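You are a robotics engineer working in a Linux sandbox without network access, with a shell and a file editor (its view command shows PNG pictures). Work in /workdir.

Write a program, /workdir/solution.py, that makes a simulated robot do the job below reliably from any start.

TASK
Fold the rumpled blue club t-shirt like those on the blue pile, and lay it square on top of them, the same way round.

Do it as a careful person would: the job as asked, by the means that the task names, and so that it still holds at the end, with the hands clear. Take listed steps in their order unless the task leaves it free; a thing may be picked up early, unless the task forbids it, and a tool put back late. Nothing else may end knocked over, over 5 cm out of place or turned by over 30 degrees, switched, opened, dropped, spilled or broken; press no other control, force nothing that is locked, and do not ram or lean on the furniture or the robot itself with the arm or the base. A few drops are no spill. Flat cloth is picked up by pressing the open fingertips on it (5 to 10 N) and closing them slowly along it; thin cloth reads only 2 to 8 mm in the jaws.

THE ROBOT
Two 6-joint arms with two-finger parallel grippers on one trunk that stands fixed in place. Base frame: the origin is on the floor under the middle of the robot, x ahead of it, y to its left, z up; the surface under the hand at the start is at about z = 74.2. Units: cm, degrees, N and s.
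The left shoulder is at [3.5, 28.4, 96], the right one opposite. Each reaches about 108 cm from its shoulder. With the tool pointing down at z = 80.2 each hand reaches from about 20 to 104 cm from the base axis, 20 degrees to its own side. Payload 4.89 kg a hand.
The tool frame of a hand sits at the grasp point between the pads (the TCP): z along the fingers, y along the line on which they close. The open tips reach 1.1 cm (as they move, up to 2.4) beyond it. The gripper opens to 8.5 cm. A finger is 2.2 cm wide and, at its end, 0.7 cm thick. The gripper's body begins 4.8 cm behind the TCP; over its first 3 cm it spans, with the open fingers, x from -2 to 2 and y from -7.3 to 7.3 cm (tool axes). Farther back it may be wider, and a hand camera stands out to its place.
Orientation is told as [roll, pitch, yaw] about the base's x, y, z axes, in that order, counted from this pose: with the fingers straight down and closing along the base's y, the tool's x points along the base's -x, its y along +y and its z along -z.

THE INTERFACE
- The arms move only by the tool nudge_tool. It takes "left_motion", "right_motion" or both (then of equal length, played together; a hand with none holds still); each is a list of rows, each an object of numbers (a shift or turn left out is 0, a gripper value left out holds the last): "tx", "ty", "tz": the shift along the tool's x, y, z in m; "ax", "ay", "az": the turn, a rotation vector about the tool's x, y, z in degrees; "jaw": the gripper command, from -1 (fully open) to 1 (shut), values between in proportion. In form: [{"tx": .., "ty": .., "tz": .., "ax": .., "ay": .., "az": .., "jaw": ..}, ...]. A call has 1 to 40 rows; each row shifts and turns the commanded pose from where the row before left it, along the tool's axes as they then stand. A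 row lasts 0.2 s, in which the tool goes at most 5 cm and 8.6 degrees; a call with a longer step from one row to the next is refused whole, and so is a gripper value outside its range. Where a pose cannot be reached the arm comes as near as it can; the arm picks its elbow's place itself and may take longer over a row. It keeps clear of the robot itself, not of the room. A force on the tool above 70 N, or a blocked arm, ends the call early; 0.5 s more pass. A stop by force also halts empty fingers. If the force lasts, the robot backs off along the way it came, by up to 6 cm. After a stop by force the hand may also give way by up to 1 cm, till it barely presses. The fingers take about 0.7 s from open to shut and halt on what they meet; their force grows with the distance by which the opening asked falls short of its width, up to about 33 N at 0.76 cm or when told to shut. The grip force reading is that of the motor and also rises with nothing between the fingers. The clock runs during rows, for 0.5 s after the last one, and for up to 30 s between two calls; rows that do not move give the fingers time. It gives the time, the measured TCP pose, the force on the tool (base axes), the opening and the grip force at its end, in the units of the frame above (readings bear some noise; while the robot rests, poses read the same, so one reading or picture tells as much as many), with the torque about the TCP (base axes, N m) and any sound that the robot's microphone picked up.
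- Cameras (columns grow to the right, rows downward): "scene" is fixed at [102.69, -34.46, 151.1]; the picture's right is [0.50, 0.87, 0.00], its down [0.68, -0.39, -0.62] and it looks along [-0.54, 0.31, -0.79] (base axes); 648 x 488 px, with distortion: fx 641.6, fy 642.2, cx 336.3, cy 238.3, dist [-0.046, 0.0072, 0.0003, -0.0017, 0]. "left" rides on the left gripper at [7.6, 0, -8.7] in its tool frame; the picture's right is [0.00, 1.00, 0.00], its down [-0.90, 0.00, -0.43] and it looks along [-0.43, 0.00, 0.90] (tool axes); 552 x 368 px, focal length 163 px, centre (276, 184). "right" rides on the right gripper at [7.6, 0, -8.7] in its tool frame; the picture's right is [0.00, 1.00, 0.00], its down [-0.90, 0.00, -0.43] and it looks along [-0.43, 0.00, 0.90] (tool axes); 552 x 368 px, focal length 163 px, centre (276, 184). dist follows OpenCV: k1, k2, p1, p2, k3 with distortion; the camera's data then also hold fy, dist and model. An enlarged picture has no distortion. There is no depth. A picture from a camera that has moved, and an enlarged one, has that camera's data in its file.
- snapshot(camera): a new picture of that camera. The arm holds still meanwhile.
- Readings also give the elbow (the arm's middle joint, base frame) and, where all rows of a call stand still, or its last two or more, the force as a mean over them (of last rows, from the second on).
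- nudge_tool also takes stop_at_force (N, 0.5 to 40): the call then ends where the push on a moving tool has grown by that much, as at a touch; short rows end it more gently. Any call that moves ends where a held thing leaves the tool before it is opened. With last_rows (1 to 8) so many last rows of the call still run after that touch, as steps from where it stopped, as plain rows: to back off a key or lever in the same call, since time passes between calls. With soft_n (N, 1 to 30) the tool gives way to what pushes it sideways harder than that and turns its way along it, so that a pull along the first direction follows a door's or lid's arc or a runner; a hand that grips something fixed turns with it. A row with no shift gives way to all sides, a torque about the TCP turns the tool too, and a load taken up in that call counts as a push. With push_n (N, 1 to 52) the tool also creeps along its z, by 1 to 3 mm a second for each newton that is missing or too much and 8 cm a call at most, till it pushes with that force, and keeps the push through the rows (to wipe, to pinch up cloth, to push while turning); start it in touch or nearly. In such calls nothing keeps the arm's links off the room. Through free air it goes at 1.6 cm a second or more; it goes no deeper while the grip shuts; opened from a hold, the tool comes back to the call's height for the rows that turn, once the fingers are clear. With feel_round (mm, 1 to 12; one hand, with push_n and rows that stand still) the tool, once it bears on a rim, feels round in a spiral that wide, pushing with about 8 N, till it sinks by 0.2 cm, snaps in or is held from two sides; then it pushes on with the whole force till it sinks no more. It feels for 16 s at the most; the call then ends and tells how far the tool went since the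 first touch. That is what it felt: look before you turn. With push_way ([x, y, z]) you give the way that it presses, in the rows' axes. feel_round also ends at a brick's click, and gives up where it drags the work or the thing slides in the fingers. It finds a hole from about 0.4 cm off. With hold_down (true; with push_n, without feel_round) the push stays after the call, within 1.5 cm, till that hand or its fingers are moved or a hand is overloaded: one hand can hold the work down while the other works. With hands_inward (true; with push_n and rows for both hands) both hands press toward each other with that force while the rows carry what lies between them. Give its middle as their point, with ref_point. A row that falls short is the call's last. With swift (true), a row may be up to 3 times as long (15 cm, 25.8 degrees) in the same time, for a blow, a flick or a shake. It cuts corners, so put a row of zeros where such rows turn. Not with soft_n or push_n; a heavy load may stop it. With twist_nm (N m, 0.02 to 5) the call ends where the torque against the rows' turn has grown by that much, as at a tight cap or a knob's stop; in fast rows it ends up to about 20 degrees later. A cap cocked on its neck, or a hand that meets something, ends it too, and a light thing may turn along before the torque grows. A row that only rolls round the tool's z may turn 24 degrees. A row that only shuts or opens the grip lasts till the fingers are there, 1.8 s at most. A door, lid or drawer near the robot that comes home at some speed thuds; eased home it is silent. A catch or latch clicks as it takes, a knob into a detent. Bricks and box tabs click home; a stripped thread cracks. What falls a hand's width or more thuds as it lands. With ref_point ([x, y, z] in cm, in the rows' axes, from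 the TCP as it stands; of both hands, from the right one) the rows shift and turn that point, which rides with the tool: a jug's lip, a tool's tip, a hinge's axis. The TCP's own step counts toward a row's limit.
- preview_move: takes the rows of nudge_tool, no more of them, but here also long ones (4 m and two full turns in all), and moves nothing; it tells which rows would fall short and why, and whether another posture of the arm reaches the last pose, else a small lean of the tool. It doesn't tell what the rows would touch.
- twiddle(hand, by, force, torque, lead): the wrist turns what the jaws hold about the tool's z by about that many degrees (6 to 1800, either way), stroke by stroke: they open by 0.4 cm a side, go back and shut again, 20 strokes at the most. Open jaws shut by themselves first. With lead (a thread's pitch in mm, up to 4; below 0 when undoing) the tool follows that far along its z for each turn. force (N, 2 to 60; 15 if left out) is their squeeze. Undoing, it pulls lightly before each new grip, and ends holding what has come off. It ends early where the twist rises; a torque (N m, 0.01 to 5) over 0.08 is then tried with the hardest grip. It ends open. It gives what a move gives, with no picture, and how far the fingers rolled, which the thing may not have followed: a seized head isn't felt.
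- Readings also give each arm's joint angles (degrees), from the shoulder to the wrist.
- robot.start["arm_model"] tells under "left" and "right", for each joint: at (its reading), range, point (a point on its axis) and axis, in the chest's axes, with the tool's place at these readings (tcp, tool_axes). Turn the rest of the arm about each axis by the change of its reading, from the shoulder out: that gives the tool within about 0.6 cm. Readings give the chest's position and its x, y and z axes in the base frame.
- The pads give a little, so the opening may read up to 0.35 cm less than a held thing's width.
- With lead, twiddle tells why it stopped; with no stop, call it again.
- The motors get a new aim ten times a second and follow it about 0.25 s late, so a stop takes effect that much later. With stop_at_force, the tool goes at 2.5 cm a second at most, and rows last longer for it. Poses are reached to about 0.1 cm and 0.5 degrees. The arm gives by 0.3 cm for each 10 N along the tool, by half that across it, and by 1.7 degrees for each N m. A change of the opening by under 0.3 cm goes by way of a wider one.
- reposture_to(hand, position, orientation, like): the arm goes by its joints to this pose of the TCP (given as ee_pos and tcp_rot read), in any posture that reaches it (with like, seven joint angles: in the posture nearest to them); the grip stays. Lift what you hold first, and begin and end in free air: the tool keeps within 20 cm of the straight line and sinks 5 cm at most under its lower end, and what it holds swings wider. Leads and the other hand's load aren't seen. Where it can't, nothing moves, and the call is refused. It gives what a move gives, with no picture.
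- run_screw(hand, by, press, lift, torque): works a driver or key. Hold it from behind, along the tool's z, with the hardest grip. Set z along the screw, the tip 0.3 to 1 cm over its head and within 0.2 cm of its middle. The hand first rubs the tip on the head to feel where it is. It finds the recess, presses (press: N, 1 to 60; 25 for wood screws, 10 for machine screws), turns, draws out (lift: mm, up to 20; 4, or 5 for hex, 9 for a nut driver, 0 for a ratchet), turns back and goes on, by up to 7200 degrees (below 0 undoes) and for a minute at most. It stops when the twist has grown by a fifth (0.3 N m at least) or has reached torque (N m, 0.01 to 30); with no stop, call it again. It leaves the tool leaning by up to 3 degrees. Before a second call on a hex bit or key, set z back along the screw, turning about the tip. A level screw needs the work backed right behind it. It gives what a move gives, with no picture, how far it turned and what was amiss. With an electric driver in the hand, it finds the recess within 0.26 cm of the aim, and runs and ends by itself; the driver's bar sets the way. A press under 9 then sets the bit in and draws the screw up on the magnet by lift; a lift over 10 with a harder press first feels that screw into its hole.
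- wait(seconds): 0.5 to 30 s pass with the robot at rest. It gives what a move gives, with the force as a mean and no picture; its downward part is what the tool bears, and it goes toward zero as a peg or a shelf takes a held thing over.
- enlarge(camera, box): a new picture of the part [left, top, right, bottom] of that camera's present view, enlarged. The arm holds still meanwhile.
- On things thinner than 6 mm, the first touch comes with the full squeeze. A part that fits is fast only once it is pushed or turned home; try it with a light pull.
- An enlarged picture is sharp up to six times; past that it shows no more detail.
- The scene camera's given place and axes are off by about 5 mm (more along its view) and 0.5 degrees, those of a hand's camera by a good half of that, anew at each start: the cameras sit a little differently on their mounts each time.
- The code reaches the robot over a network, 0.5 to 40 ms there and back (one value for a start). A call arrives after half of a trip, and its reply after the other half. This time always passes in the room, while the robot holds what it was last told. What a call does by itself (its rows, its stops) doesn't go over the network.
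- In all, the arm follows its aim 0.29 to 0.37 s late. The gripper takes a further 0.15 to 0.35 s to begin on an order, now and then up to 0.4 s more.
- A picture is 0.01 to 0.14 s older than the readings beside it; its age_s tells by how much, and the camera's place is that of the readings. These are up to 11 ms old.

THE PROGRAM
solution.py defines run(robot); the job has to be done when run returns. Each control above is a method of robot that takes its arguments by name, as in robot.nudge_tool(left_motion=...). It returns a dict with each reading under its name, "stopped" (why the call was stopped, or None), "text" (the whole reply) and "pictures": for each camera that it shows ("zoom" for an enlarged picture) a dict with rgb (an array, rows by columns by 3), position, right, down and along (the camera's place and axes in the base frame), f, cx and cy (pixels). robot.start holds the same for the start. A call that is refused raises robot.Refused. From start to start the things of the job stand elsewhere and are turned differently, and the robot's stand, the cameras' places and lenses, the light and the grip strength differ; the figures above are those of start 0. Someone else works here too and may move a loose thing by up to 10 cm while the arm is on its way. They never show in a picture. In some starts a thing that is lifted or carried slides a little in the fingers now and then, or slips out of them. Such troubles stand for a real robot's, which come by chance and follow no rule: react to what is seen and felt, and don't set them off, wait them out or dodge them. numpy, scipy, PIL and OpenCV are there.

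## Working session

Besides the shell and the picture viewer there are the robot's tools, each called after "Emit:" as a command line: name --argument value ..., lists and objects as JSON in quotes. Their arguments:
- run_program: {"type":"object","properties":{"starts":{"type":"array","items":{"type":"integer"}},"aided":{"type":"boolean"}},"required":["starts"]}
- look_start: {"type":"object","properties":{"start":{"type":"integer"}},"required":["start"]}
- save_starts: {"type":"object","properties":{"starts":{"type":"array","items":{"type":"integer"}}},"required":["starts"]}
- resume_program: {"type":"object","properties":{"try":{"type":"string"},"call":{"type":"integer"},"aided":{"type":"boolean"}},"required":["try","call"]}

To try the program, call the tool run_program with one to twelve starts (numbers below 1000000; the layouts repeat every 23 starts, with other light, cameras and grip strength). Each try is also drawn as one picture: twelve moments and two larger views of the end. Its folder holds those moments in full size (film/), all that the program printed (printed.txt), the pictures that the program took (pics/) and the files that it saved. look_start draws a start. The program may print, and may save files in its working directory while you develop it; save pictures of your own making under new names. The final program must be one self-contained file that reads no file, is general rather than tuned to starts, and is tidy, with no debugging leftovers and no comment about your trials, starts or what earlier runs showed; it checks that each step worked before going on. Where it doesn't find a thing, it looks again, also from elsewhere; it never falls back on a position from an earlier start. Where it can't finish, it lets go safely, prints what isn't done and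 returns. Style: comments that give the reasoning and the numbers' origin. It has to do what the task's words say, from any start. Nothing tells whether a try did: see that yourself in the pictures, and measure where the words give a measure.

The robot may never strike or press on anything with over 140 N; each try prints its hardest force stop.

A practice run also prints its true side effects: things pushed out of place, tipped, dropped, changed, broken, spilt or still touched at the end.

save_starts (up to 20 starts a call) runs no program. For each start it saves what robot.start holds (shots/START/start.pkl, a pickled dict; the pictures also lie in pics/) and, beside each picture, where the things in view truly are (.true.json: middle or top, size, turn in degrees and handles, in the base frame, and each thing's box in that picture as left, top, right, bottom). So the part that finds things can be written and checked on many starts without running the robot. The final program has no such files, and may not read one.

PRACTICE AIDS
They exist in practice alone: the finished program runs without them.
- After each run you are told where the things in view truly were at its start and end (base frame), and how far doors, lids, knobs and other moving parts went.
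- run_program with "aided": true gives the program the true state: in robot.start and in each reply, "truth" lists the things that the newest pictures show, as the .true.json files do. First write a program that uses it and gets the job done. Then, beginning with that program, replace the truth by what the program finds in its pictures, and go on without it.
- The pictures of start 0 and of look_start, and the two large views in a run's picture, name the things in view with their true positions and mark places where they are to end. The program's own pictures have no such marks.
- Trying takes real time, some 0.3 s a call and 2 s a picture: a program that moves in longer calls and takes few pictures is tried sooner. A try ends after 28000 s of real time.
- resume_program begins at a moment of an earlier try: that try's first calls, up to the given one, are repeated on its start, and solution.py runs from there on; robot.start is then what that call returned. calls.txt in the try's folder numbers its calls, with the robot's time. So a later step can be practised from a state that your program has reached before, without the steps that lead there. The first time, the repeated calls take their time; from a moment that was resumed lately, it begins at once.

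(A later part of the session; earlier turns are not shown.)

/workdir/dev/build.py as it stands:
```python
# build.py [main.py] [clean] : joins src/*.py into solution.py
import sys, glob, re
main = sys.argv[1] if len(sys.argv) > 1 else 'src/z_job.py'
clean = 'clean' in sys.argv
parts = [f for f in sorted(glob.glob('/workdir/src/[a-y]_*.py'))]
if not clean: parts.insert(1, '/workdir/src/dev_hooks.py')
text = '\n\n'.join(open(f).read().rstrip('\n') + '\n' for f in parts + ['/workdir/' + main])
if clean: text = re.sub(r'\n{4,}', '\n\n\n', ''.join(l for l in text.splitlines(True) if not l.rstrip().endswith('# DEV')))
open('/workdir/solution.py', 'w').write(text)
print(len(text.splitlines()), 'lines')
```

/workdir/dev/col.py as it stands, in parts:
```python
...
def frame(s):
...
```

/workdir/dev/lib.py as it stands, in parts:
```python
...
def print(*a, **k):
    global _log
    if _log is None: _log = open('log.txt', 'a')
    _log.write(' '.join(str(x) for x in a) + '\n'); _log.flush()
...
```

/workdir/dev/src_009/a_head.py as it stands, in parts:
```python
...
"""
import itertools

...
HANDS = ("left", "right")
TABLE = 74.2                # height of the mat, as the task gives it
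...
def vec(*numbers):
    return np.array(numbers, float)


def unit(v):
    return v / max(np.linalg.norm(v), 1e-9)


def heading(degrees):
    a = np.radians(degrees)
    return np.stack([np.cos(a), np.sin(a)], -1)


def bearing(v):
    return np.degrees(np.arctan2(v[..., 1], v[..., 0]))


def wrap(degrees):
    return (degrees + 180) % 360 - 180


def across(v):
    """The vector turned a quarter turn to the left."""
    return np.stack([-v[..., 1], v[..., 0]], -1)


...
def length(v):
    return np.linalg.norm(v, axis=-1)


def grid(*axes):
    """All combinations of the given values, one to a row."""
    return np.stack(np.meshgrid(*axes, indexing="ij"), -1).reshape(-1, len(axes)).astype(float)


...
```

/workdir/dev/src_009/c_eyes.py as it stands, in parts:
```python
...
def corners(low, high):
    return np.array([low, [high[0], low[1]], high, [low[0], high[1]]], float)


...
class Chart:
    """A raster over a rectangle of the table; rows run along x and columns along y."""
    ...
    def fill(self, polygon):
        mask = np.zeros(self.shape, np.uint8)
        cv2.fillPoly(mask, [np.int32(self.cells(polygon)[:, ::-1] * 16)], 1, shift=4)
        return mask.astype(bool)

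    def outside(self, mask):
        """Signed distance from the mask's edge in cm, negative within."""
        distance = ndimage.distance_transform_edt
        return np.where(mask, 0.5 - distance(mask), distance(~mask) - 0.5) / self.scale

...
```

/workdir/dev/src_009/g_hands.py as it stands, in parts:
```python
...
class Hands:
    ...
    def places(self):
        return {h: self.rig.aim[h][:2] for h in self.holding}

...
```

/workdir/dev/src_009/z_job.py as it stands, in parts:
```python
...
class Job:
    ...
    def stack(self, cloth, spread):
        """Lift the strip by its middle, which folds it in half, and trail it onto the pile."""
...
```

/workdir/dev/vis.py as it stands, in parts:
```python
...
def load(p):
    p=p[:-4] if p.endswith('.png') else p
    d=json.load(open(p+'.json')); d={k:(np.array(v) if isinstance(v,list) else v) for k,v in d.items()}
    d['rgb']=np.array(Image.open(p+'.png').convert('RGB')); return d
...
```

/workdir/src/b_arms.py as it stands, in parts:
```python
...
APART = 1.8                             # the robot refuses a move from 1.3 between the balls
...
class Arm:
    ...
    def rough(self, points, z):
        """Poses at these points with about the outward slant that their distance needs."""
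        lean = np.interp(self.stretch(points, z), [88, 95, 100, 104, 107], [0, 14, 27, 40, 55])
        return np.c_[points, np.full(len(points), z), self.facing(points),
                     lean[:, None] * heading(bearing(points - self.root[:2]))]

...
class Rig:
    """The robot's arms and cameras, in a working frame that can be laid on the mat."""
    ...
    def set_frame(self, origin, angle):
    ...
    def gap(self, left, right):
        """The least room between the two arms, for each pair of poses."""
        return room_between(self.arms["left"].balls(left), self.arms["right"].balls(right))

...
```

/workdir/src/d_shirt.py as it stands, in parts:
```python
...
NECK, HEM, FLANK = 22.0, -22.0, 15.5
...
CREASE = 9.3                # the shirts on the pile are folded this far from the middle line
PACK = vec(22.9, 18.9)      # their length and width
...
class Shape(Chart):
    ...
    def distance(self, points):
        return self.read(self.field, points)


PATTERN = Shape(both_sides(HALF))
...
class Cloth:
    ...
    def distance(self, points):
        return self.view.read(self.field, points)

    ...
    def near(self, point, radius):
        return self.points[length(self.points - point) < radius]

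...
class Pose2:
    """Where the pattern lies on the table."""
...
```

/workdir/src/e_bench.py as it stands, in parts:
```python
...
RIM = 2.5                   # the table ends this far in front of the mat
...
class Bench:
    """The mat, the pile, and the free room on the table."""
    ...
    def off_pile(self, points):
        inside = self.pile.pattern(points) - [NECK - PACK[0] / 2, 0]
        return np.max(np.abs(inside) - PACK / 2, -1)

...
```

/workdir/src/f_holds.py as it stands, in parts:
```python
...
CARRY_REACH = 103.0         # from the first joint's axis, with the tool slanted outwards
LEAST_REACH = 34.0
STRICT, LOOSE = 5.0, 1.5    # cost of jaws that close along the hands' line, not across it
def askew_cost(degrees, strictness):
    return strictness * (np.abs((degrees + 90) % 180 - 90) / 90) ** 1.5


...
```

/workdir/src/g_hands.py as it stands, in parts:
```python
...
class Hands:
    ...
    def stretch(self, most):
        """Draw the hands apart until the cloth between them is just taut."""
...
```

View /workdir/dev/m.png

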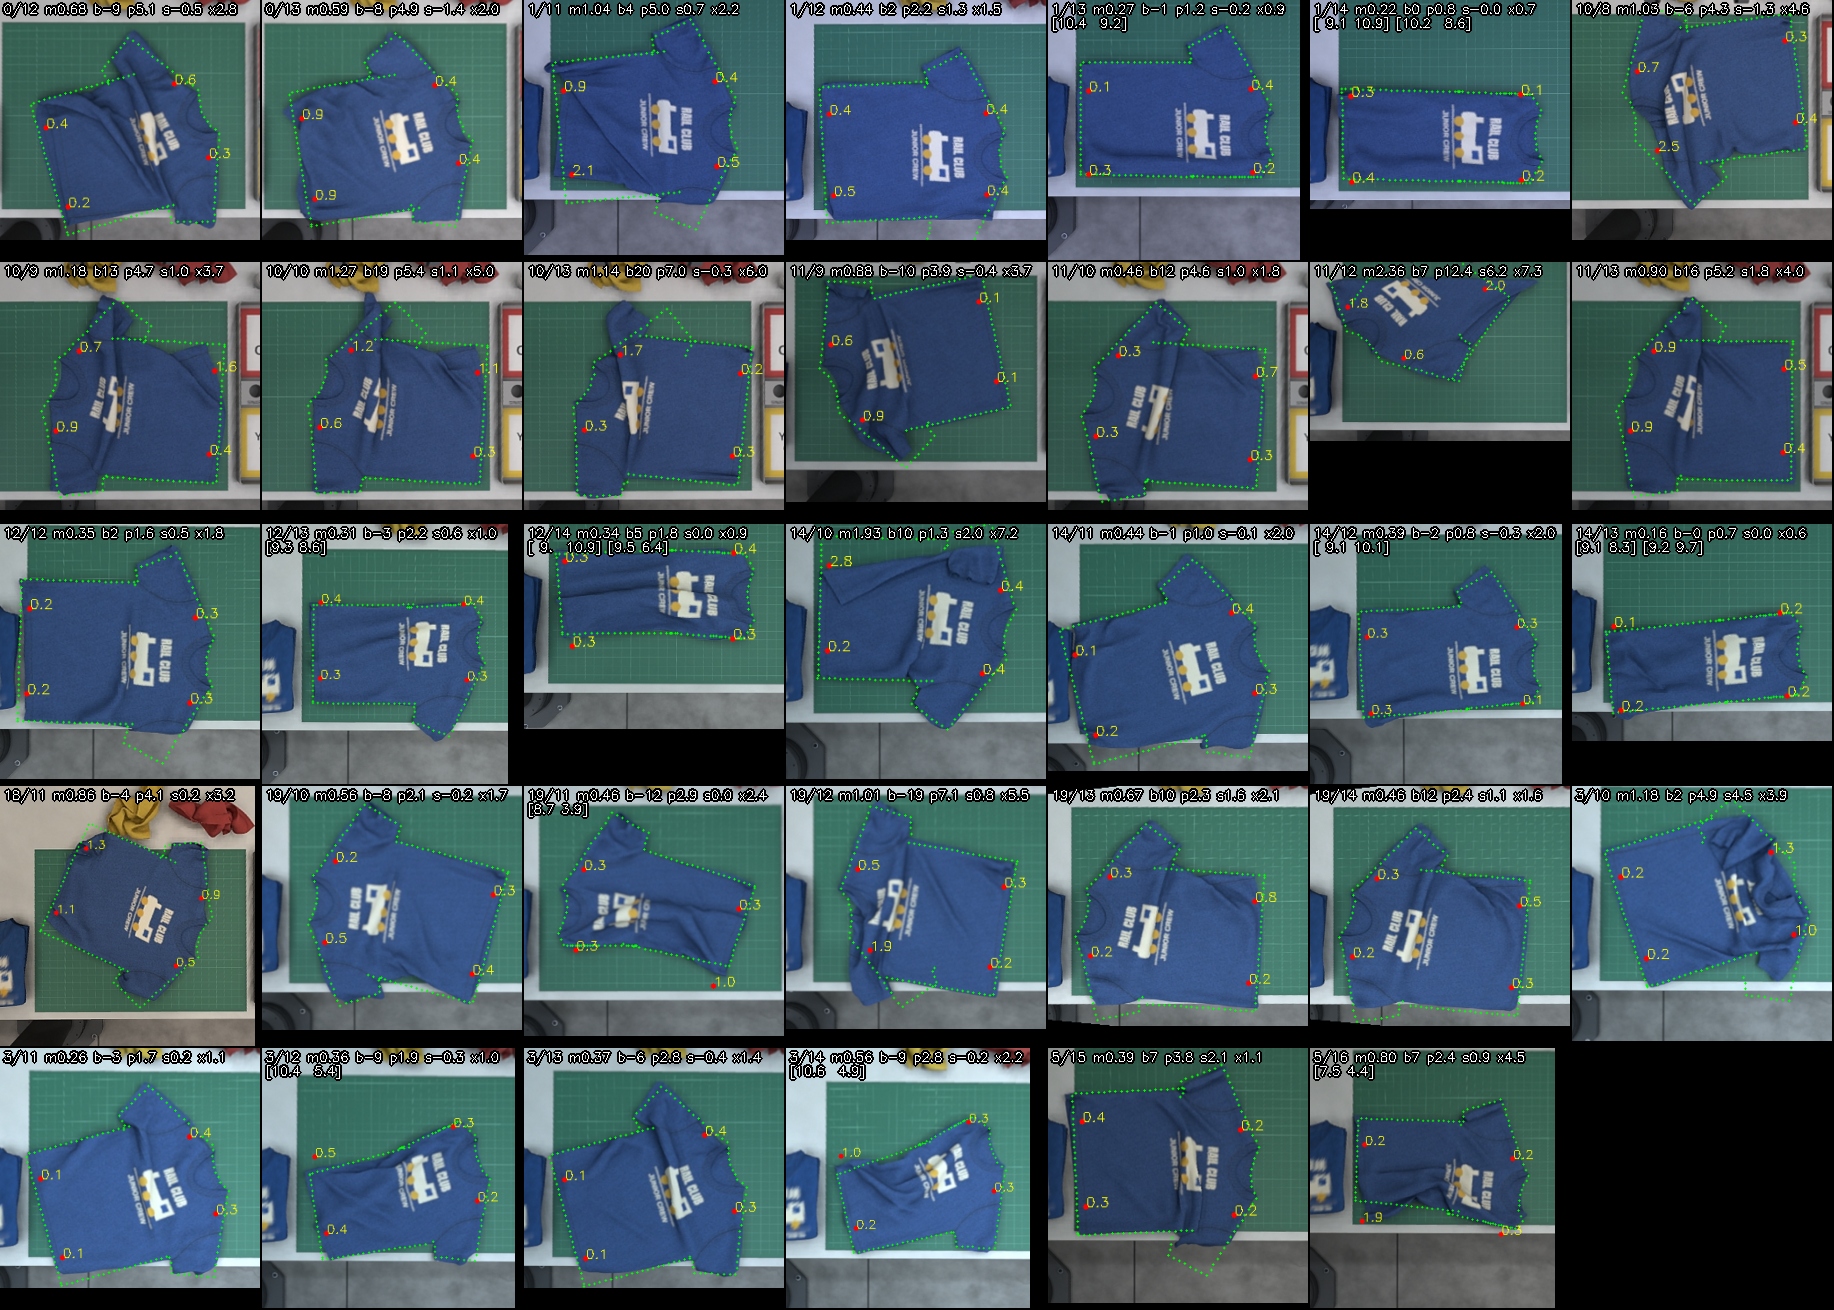

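```bash
cd /workdir; cat >> src/f_holds.py <<'EOF'


# Points of the pattern to pinch, about 2 cm within its edges.
CUFF, CORNER = vec(9.8, 20.0), vec(-20.2, 13.7)
HALFWAY = NECK - PACK[0]                    # where the pile's shirts are folded across
INSET = CREASE - 1.9
# How deep the cloth hangs: from one corner, two opposite ones, a flank and a crease line.
CONE, DIAGONAL, FROM_FLANK, FROM_CREASE = 46.0, 31.0, 38.0, 32.0
ENDS_SPAN = 48.0
ARC = [(4, 6), (9, 11.5), (12.5, 13.5), (7, 9.5), (3.5, 4.5), (0.8, 1.2)]   # inwards, up


def flank_hold(side):
    return np.array([CUFF, CORNER]) * [1, side]


def crease_hold(side):
    return np.array([(17.6, CREASE), (HEM + 2, CREASE)]) * [1, side]


def end_hold(end):
    return np.array([(17.6 if end > 0 else HEM + 2, side * INSET) for side in (1, -1)])


def hanging(left, right):
    """For the shirt held at these two points of the pattern: a function that gives other
    points as (how far below the hands' line, how far towards the left hand), and the `sense`
    of the lays that leave it face up."""
    middle, line = (left + right) / 2, unit(left - right)
    hang = lambda points: np.stack([np.abs((points - middle) @ across(line)),
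                                    (points - middle) @ line], -1)
    return hang, np.sign(across(line) @ -middle)


class Lays:
    """Ways to trail a hanging cloth onto the table: where the hands' middle ends, in which
    direction they move, and what that costs. With `sense` 1 the left hand is on the left of
    that direction. Cloth is given as (how far behind the hands, how far towards the left one)."""

    def __init__(self, ends, ways, sense, costs):
        self.ends, self.ways, self.sense, self.costs = ends, ways, sense, costs
        self.lines = sense * across(ways)

    def place(self, points):
        points = np.atleast_2d(points)
        return (self.ends[..., None, :] - points[:, :1] * self.ways[..., None, :]
                + points[:, 1:] * self.lines[..., None, :])

    def some(self, which):
        return Lays(self.ends[which], self.ways[which], self.sense, self.costs[which])

    def charged(self, cost):
        """With a further cost, and without those that are then far dearer than the best."""
        costs = self.costs + cost(self)
        return Lays(self.ends, self.ways, self.sense, costs).some(costs < costs.min() + 25)

    def best_by_direction(self):
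        order = np.argsort(self.costs)
        return self.some(order[np.unique(bearing(self.ways[order]).round(), return_index=True)[1]])

    def stations(self, depth, turn, span, floor=TABLE):
        """Forward as fast as down, so that the cloth neither piles up nor slides, and a few
        centimetres farther to pull it straight."""
        return [(self.place([back, 0])[0], floor + height, turn, span)
                for back, height in ((depth + 5, depth + 5), (depth + 4, depth + 2), (8, 6), (0, 1.2))]


class Planner:
    """Where to lay the shirt down so that both hands can do all the steps that follow. The
    shoulders are 84 cm apart and the mat lies off to one side, so such places are scarce."""

    def __init__(self, bench):
        self.bench, self.rig = bench, bench.rig
        self.left = bearing(self.rig.turn[:, 1])

    def turn(self, start, end):
        """From one direction of the hands' line to another, without crossing the arms."""
        return wrap(bearing(end) - self.left) - wrap(bearing(start) - self.left)

    def turn_cost(self, start, end):
        turn = np.abs(self.turn(start, end))
        return turn / 90 + np.maximum(turn - 100, 0) / 5

    def reach(self, hand, points, z):
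        """Mild when the arm is stretched, steep when the points are too far or too near."""
        arm = self.rig.arms[hand]
        far = arm.stretch(points, z)
        return ((np.maximum(far - 93, 0) / 10) ** 2 + np.maximum(far - CARRY_REACH, 0) ** 2
                + np.maximum(LEAST_REACH - arm.distance(points), 0) ** 2)

    def crowding(self, left, right, z):
        """For the arms' being close; slanting the tools apart wins about 5 cm."""
        poses = [self.rig.arms[h].rough(points, z) for h, points in zip(HANDS, (left, right))]
        crossed = np.abs(wrap(bearing(left - right) - self.left))
        return ((np.maximum(APART - self.rig.gap(*poses), 0) / 2) ** 2
                + (np.maximum(crossed - 90, 0) / 8) ** 2)

    def pinch(self, hand, points, lines, strictness):
        """An estimate of the cost that pinch_poses finds. The upright tool reaches 89 cm, and
        each degree of outward slant adds 0.42 cm."""
        arm = self.rig.arms[hand]
        askew = np.arange(0, 91, 15)[:, None]
        off = np.abs(wrap(2 * (bearing(points - arm.root[:2]) - bearing(lines)))) / 2
        gain = 0.42 * np.cos(np.radians(np.maximum(off - askew, 0))) + 0.01
        lean = np.maximum(arm.distance(points) - 89, 0) / gain
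        costs = askew_cost(askew, strictness) + (lean / 20) ** 2 + np.maximum(lean - 33, 0) ** 2 / 8
        return (costs.min(0) + np.maximum(LEAST_REACH - arm.distance(points), 0) ** 2
                + np.maximum(2 - points[:, 0], 0) ** 2)

    def pair(self, points, strictness):
        """For pinching each pair of points, the first with the left hand."""
        left, right = points[:, 0], points[:, 1]
        costs = sum(self.pinch(h, p, left - right, strictness) for h, p in zip(HANDS, (left, right)))
        likely = costs < 30
        if likely.any():
            costs[likely] += self.crowding(left[likely], right[likely], TABLE)
        return costs

    def spill(self, points):
        """For cloth outside the free room. A little may hang over the front edge."""
        overhang = np.maximum(-RIM - points[..., 0], 0)
        trespass = self.bench.trespass(np.maximum(points, [0, -np.inf]))
        return np.mean(4 * trespass ** 2 + 0.25 * overhang ** 2, -1) + trespass.max(-1) ** 2

    def lays(self, hands, sense, outline, depth, later):
        """The best lay in each direction, for hands that hold the cloth at these places."""
        options = grid(np.arange(0, 56, 1.5), np.arange(-54, 20, 1.5), np.arange(0, 360, 10))
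        lays = Lays(options[:, :2], heading(options[:, 2]), sense, np.zeros(len(options)))
        at = lambda lays, hand, back: lays.place([back, hands[hand]])[:, 0]
        for hand in hands:
            lays = lays.charged(lambda lays: (
                self.reach(hand, at(lays, hand, 0), TABLE) + self.bench.trespass(at(lays, hand, 0)) ** 2
                + 0.1 * self.reach(hand, at(lays, hand, depth), TABLE + depth)))
        lays = lays.charged(lambda lays: self.spill(lays.place(outline)))
        if len(hands) == 2:
            for back, weight in ((0, 1), (depth / 2, 0.5), (depth, 0.15)):
                lays = lays.charged(lambda lays: weight * self.crowding(
                    at(lays, "left", back), at(lays, "right", back), TABLE + back))
        return lays.charged(later).best_by_direction()

    def then(self, points, strictness, lays):
        """For pinching these pairs of points and going on to the best of those lays."""
        lines = (points[:, 0] - points[:, 1])[:, None]
        return self.pair(points, strictness) + np.min(lays.costs + self.turn_cost(lines, lays.lines), 1)

    def halving(self, place, shift=0):
        """For lifting a strip by its middle and turning it to the pile; `place` tells where
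        points of the pattern lie, and the strip is first drawn `shift` towards its collar."""
        points = place(np.array([(HALFWAY + shift, side * INSET) for side in (1, -1)]))
        cramped = np.maximum(5 - self.bench.off_pile(points), 0)
        return (self.pair(points, STRICT) + np.sum(cramped ** 2, 1)
                + self.turn_cost(points[:, 0] - points[:, 1], across(heading(self.bench.pile.angle))))

    def drawing(self, place):
        """For first drawing the strip lengthwise by one end, if need be over the pile, to bring
        its middle within reach: costs by (shift, order of the hands)."""
        costs = {}
        for end, order in itertools.product((1, -1), repeat=2):
            hold = end_hold(end)[::order]
            first = 6 + self.pair(place(hold), LOOSE)
            for shift in end * np.arange(8, 21, 3) if first.min() < 30 else ():
                ends = place(hold + [shift, 0])
                stray = np.minimum(self.bench.trespass(ends), np.maximum(self.bench.off_pile(ends), 0))
                costs[shift, order] = (first + self.halving(place, shift) + np.sum(stray ** 2, 1)
                                       + sum(self.reach(h, ends[:, k], TABLE) for k, h in enumerate(HANDS)))
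        return costs

    @functools.cache
    def crease_lays(self, side, order):
        """For the shirt held by a crease line: the other side is tucked next, and then the
        strip is halved. With `order` 1 the left hand has the collar's end."""
        held = crease_hold(side)[::order]
        hang, sense = hanging(*held)

        def later(lays):
            place = lambda points: lays.place(hang(points))
            other, top = place(crease_hold(-side)), place(crease_hold(-side) + [0, side * 12])
            costs = np.min([self.pair(other[:, ::k], STRICT) + 0.3 * sum(
                self.reach(h, top[:, ::k][:, i], TABLE) for i, h in enumerate(HANDS)) for k in (1, -1)], 0)
            direct = self.halving(place)
            if (lays.costs + costs + direct).min() < 12:
                return costs + direct
            return costs + np.min([direct, *self.drawing(place).values()], 0)

        return self.pair_lays(held, sense, FROM_CREASE, later)

    @functools.cache
    def flank_lays(self, side, order, face_up):
        """For the shirt held by a flank. Face up, a crease line is taken next; else a flank."""
        held = flank_hold(side)[::order]
        hang, sense = hanging(*held)

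        def later(lays):
            return np.min([
                self.then(lays.place(hang(crease_hold(s)[::k])), STRICT, self.crease_lays(s, k))
                if face_up else
                8 + self.then(lays.place(hang(flank_hold(s)[::k])), LOOSE, self.flank_lays(s, k, True))
                for s, k in itertools.product((1, -1), repeat=2)], 0)

        return self.pair_lays(held, sense if face_up else -sense, FROM_FLANK, later)

    def pair_lays(self, held, sense, depth, later):
        span = length(held[0] - held[1])
        return self.lays(dict(left=span / 2, right=-span / 2), sense,
                         hanging(*held)[0](PATTERN.edge[::5]), depth, later)

    @functools.cache
    def ends_lays(self, sense):
        """For the shirt held by two opposite corners. One of them and a corner that hangs
        down are taken next."""
        half = ENDS_SPAN / 2
        outline = np.array([(depth, side * (half + 1 - depth / 4))
                            for depth in range(0, 33, 8) for side in (-1, 1)])
        holds = [np.array([(1, half), (26, 5)]), np.array([(26, -5), (1, -half)])]

        def later(lays):
            costs = np.minimum([self.pair(lays.place(hold), LOOSE) for hold in holds], 15)
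            return 0.5 * (costs.min(0) + costs.mean(0))

        return self.lays(dict(left=half, right=-half), sense, outline, DIAGONAL, later)

    @functools.cache
    def cone_lays(self, hand):
        """For the shirt held by one corner: a cone about 22 cm wide, whose ends are taken next."""
        cone = np.array([(depth, side * (2 + depth / 5)) for depth in range(0, 49, 8) for side in (-1, 1)])

        def later(lays):
            holds = [lays.place([(1, 0), (CONE - 1, side)]) for side in (-7, 7)]
            return np.min([sum(self.pair(hold[:, ::k], LOOSE) / 2 for hold in holds)
                           + self.turn_cost(k * lays.ways, heading(self.left)) for k in (1, -1)], 0)

        return self.lays({hand: 0}, 1, cone, CONE, later)
EOF
sed -i 's/^import itertools/import functools\nimport itertools/' src/a_head.py
python3 dev/build.py dev/x_stack.py
cat > dev/t_plan.py <<'EOF'
import sys; sys.path.insert(0,'/workdir/dev')
from off import *
import col, time, itertools
def bench(n):
    class R: start=pickle.load(open(f'/workdir/shots/{n}/start.pkl','rb'))
    O,Rm,h=col.frame(n); rig=S.Rig(R); rig.set_frame(O,S.bearing(Rm[:,0]))
    b=S.Bench.__new__(S.Bench); b.rig=rig; b.far=S.vec(42.6,-55.7); b.mat=S.corners(S.vec(0,-55.7),S.vec(42.6,0)); b.pile=S.Pose2(0,[2.45,10.1])
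    c=(np.array(h['centre'][:2])-O)@Rm; b.chart=S.Chart(S.vec(-35,-110),S.vec(92,62),1)
    heap=c+S.heading(np.arange(0,360,30))*[10,13]
    b.room=np.minimum(b.chart.outside(b.chart.fill(b.mat))-1.5,b.chart.outside(b.chart.fill(heap))-2)
    for a in rig.arms.values(): a.ground=b.ground
    return b
def show(n,L):
    k=np.argmin(L.costs); return f'{n} {L.costs[k]:.1f}@{L.ends[k].round().astype(int).tolist()}>{S.bearing(L.ways[k]):.0f}'
if __name__=='__main__':
  for n in map(int,sys.argv[1:]):
    P=S.Planner(bench(n)); t=time.time(); so=list(itertools.product((1,-1),repeat=2))
    print(n,'crease',' '.join(show(f'{s},{k}',P.crease_lays(s,k)) for s,k in so),f'{time.time()-t:.1f}s')
    print('  up',' '.join(show(f'{s},{k}',P.flank_lays(s,k,True)) for s,k in so),f'{time.time()-t:.1f}s')
    print('  down',' '.join(show(f'{s},{k}',P.flank_lays(s,k,False)) for s,k in so),f'{time.time()-t:.1f}s')
    print('  ends',' '.join(show(s,P.ends_lays(s)) for s in (1,-1)),' '.join(show(h,P.cone_lays(h)) for h in S.HANDS),f'{time.time()-t:.1f}s',flush=True)
EOF
python3 dev/t_plan.py 0 13 2 4 12 19
```

```text
1388 lines
0 crease 1,1 5.2@[0, -30]>180 1,-1 4.9@[27, -21]>0 -1,1 3.2@[32, -26]>-10 -1,-1 1.7@[18, -27]>-100 0.5s
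  up 1,1 3.5@[8, -28]>-160 1,-1 2.4@[38, -15]>20 -1,1 3.7@[39, -18]>20 -1,-1 2.8@[3, -26]>-170 0.9s
  down 1,1 11.7@[38, -18]>20 1,-1 11.7@[2, -27]>-170 -1,1 11.9@[8, -30]>-160 -1,-1 10.7@[38, -16]>20 1.2s
  ends 1 0.3@[30, -24]>-10 -1 3.8@[6, -26]>-170 left 1.2@[42, 9]>40 right 0.0@[15, -52]>-90 1.7s
13 crease 1,1 0.3@[18, -3]>100 1,-1 0.4@[28, -14]>50 -1,1 0.0@[21, -28]>-90 -1,-1 0.0@[21, -42]>-90 1.0s
  up 1,1 0.9@[2, -26]>180 1,-1 0.6@[26, -6]>70 -1,1 0.7@[33, -36]>-40 -1,-1 0.3@[18, -54]>-100 1.9s
  down 1,1 8.9@[44, -30]>0 1,-1 8.5@[12, -48]>-120 -1,1 8.9@[8, -32]>-160 -1,-1 8.3@[22, -3]>80 2.7s
  ends 1 0.0@[39, -28]>-20 -1 0.0@[6, -26]>-170 left 0.0@[10, -50]>-90 right 0.0@[32, -54]>-90 3.4s
2 crease 1,1 24.4@[3, -26]>-170 1,-1 13.9@[24, -21]>0 -1,1 15.5@[24, -24]>0 -1,-1 20.0@[0, -21]>180 0.4s
  up 1,1 29.4@[6, -32]>-150 1,-1 18.6@[32, -15]>20 -1,1 22.4@[32, -18]>20 -1,-1 27.1@[8, -33]>-140 0.6s
  down 1,1 46.6@[32, -18]>20 1,-1 49.7@[4, -33]>-150 -1,1 45.7@[9, -28]>-150 -1,-1 29.9@[36, -15]>20 0.7s
  ends 1 5.8@[34, -21]>20 -1 4.2@[9, -26]>-160 left 30.6@[40, 8]>30 right 0.1@[3, -2]>100 1.0s
4 crease 1,1 30.5@[6, -26]>-170 1,-1 18.3@[26, -21]>0 -1,1 19.5@[24, -22]>0 -1,-1 23.8@[10, -24]>-160 0.3s
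  up 1,1 41.6@[10, -28]>-150 1,-1 28.1@[36, -14]>20 -1,1 35.4@[32, -16]>20 -1,-1 40.7@[4, -32]>-150 0.5s
  down 1,1 66.7@[33, -16]>20 1,-1 69.8@[4, -21]>-170 -1,1 61.9@[9, -28]>-150 -1,-1 45.6@[36, -14]>20 0.6s
  ends 1 7.0@[38, -20]>10 -1 4.5@[9, -26]>-160 left 40.5@[48, 16]>40 right 0.3@[3, -2]>100 0.9s
12 crease 1,1 9.1@[15, -3]>120 1,-1 1.4@[30, -15]>40 -1,1 1.1@[21, -26]>-90 -1,-1 2.8@[0, -21]>180 0.5s
  up 1,1 5.6@[0, -24]>180 1,-1 2.0@[32, -16]>20 -1,1 1.9@[32, -33]>-30 -1,-1 4.4@[2, -18]>170 0.9s
  down 1,1 10.5@[36, -33]>-30 1,-1 14.1@[2, -21]>180 -1,1 16.7@[2, -24]>180 -1,-1 10.6@[36, -14]>30 1.3s
  ends 1 0.3@[32, -32]>-30 -1 3.0@[0, -24]>180 left 0.1@[50, 12]>40 right 0.1@[44, -2]>40 1.7s
19 crease 1,1 2.1@[16, -3]>110 1,-1 1.0@[26, -21]>10 -1,1 0.3@[21, -28]>-90 -1,-1 1.7@[0, -21]>180 0.6s
  up 1,1 8.4@[8, -14]>140 1,-1 1.7@[33, -33]>-40 -1,1 1.1@[30, -36]>-40 -1,-1 5.9@[8, -12]>140 1.1s
  down 1,1 9.8@[36, -33]>-30 1,-1 20.8@[18, 2]>100 -1,1 17.7@[18, 2]>100 -1,-1 10.3@[28, -33]>-60 1.6s
  ends 1 0.2@[32, -32]>-30 -1 4.1@[24, 3]>90 left 0.1@[52, 12]>40 right 0.1@[38, 3]>50 2.0s
```

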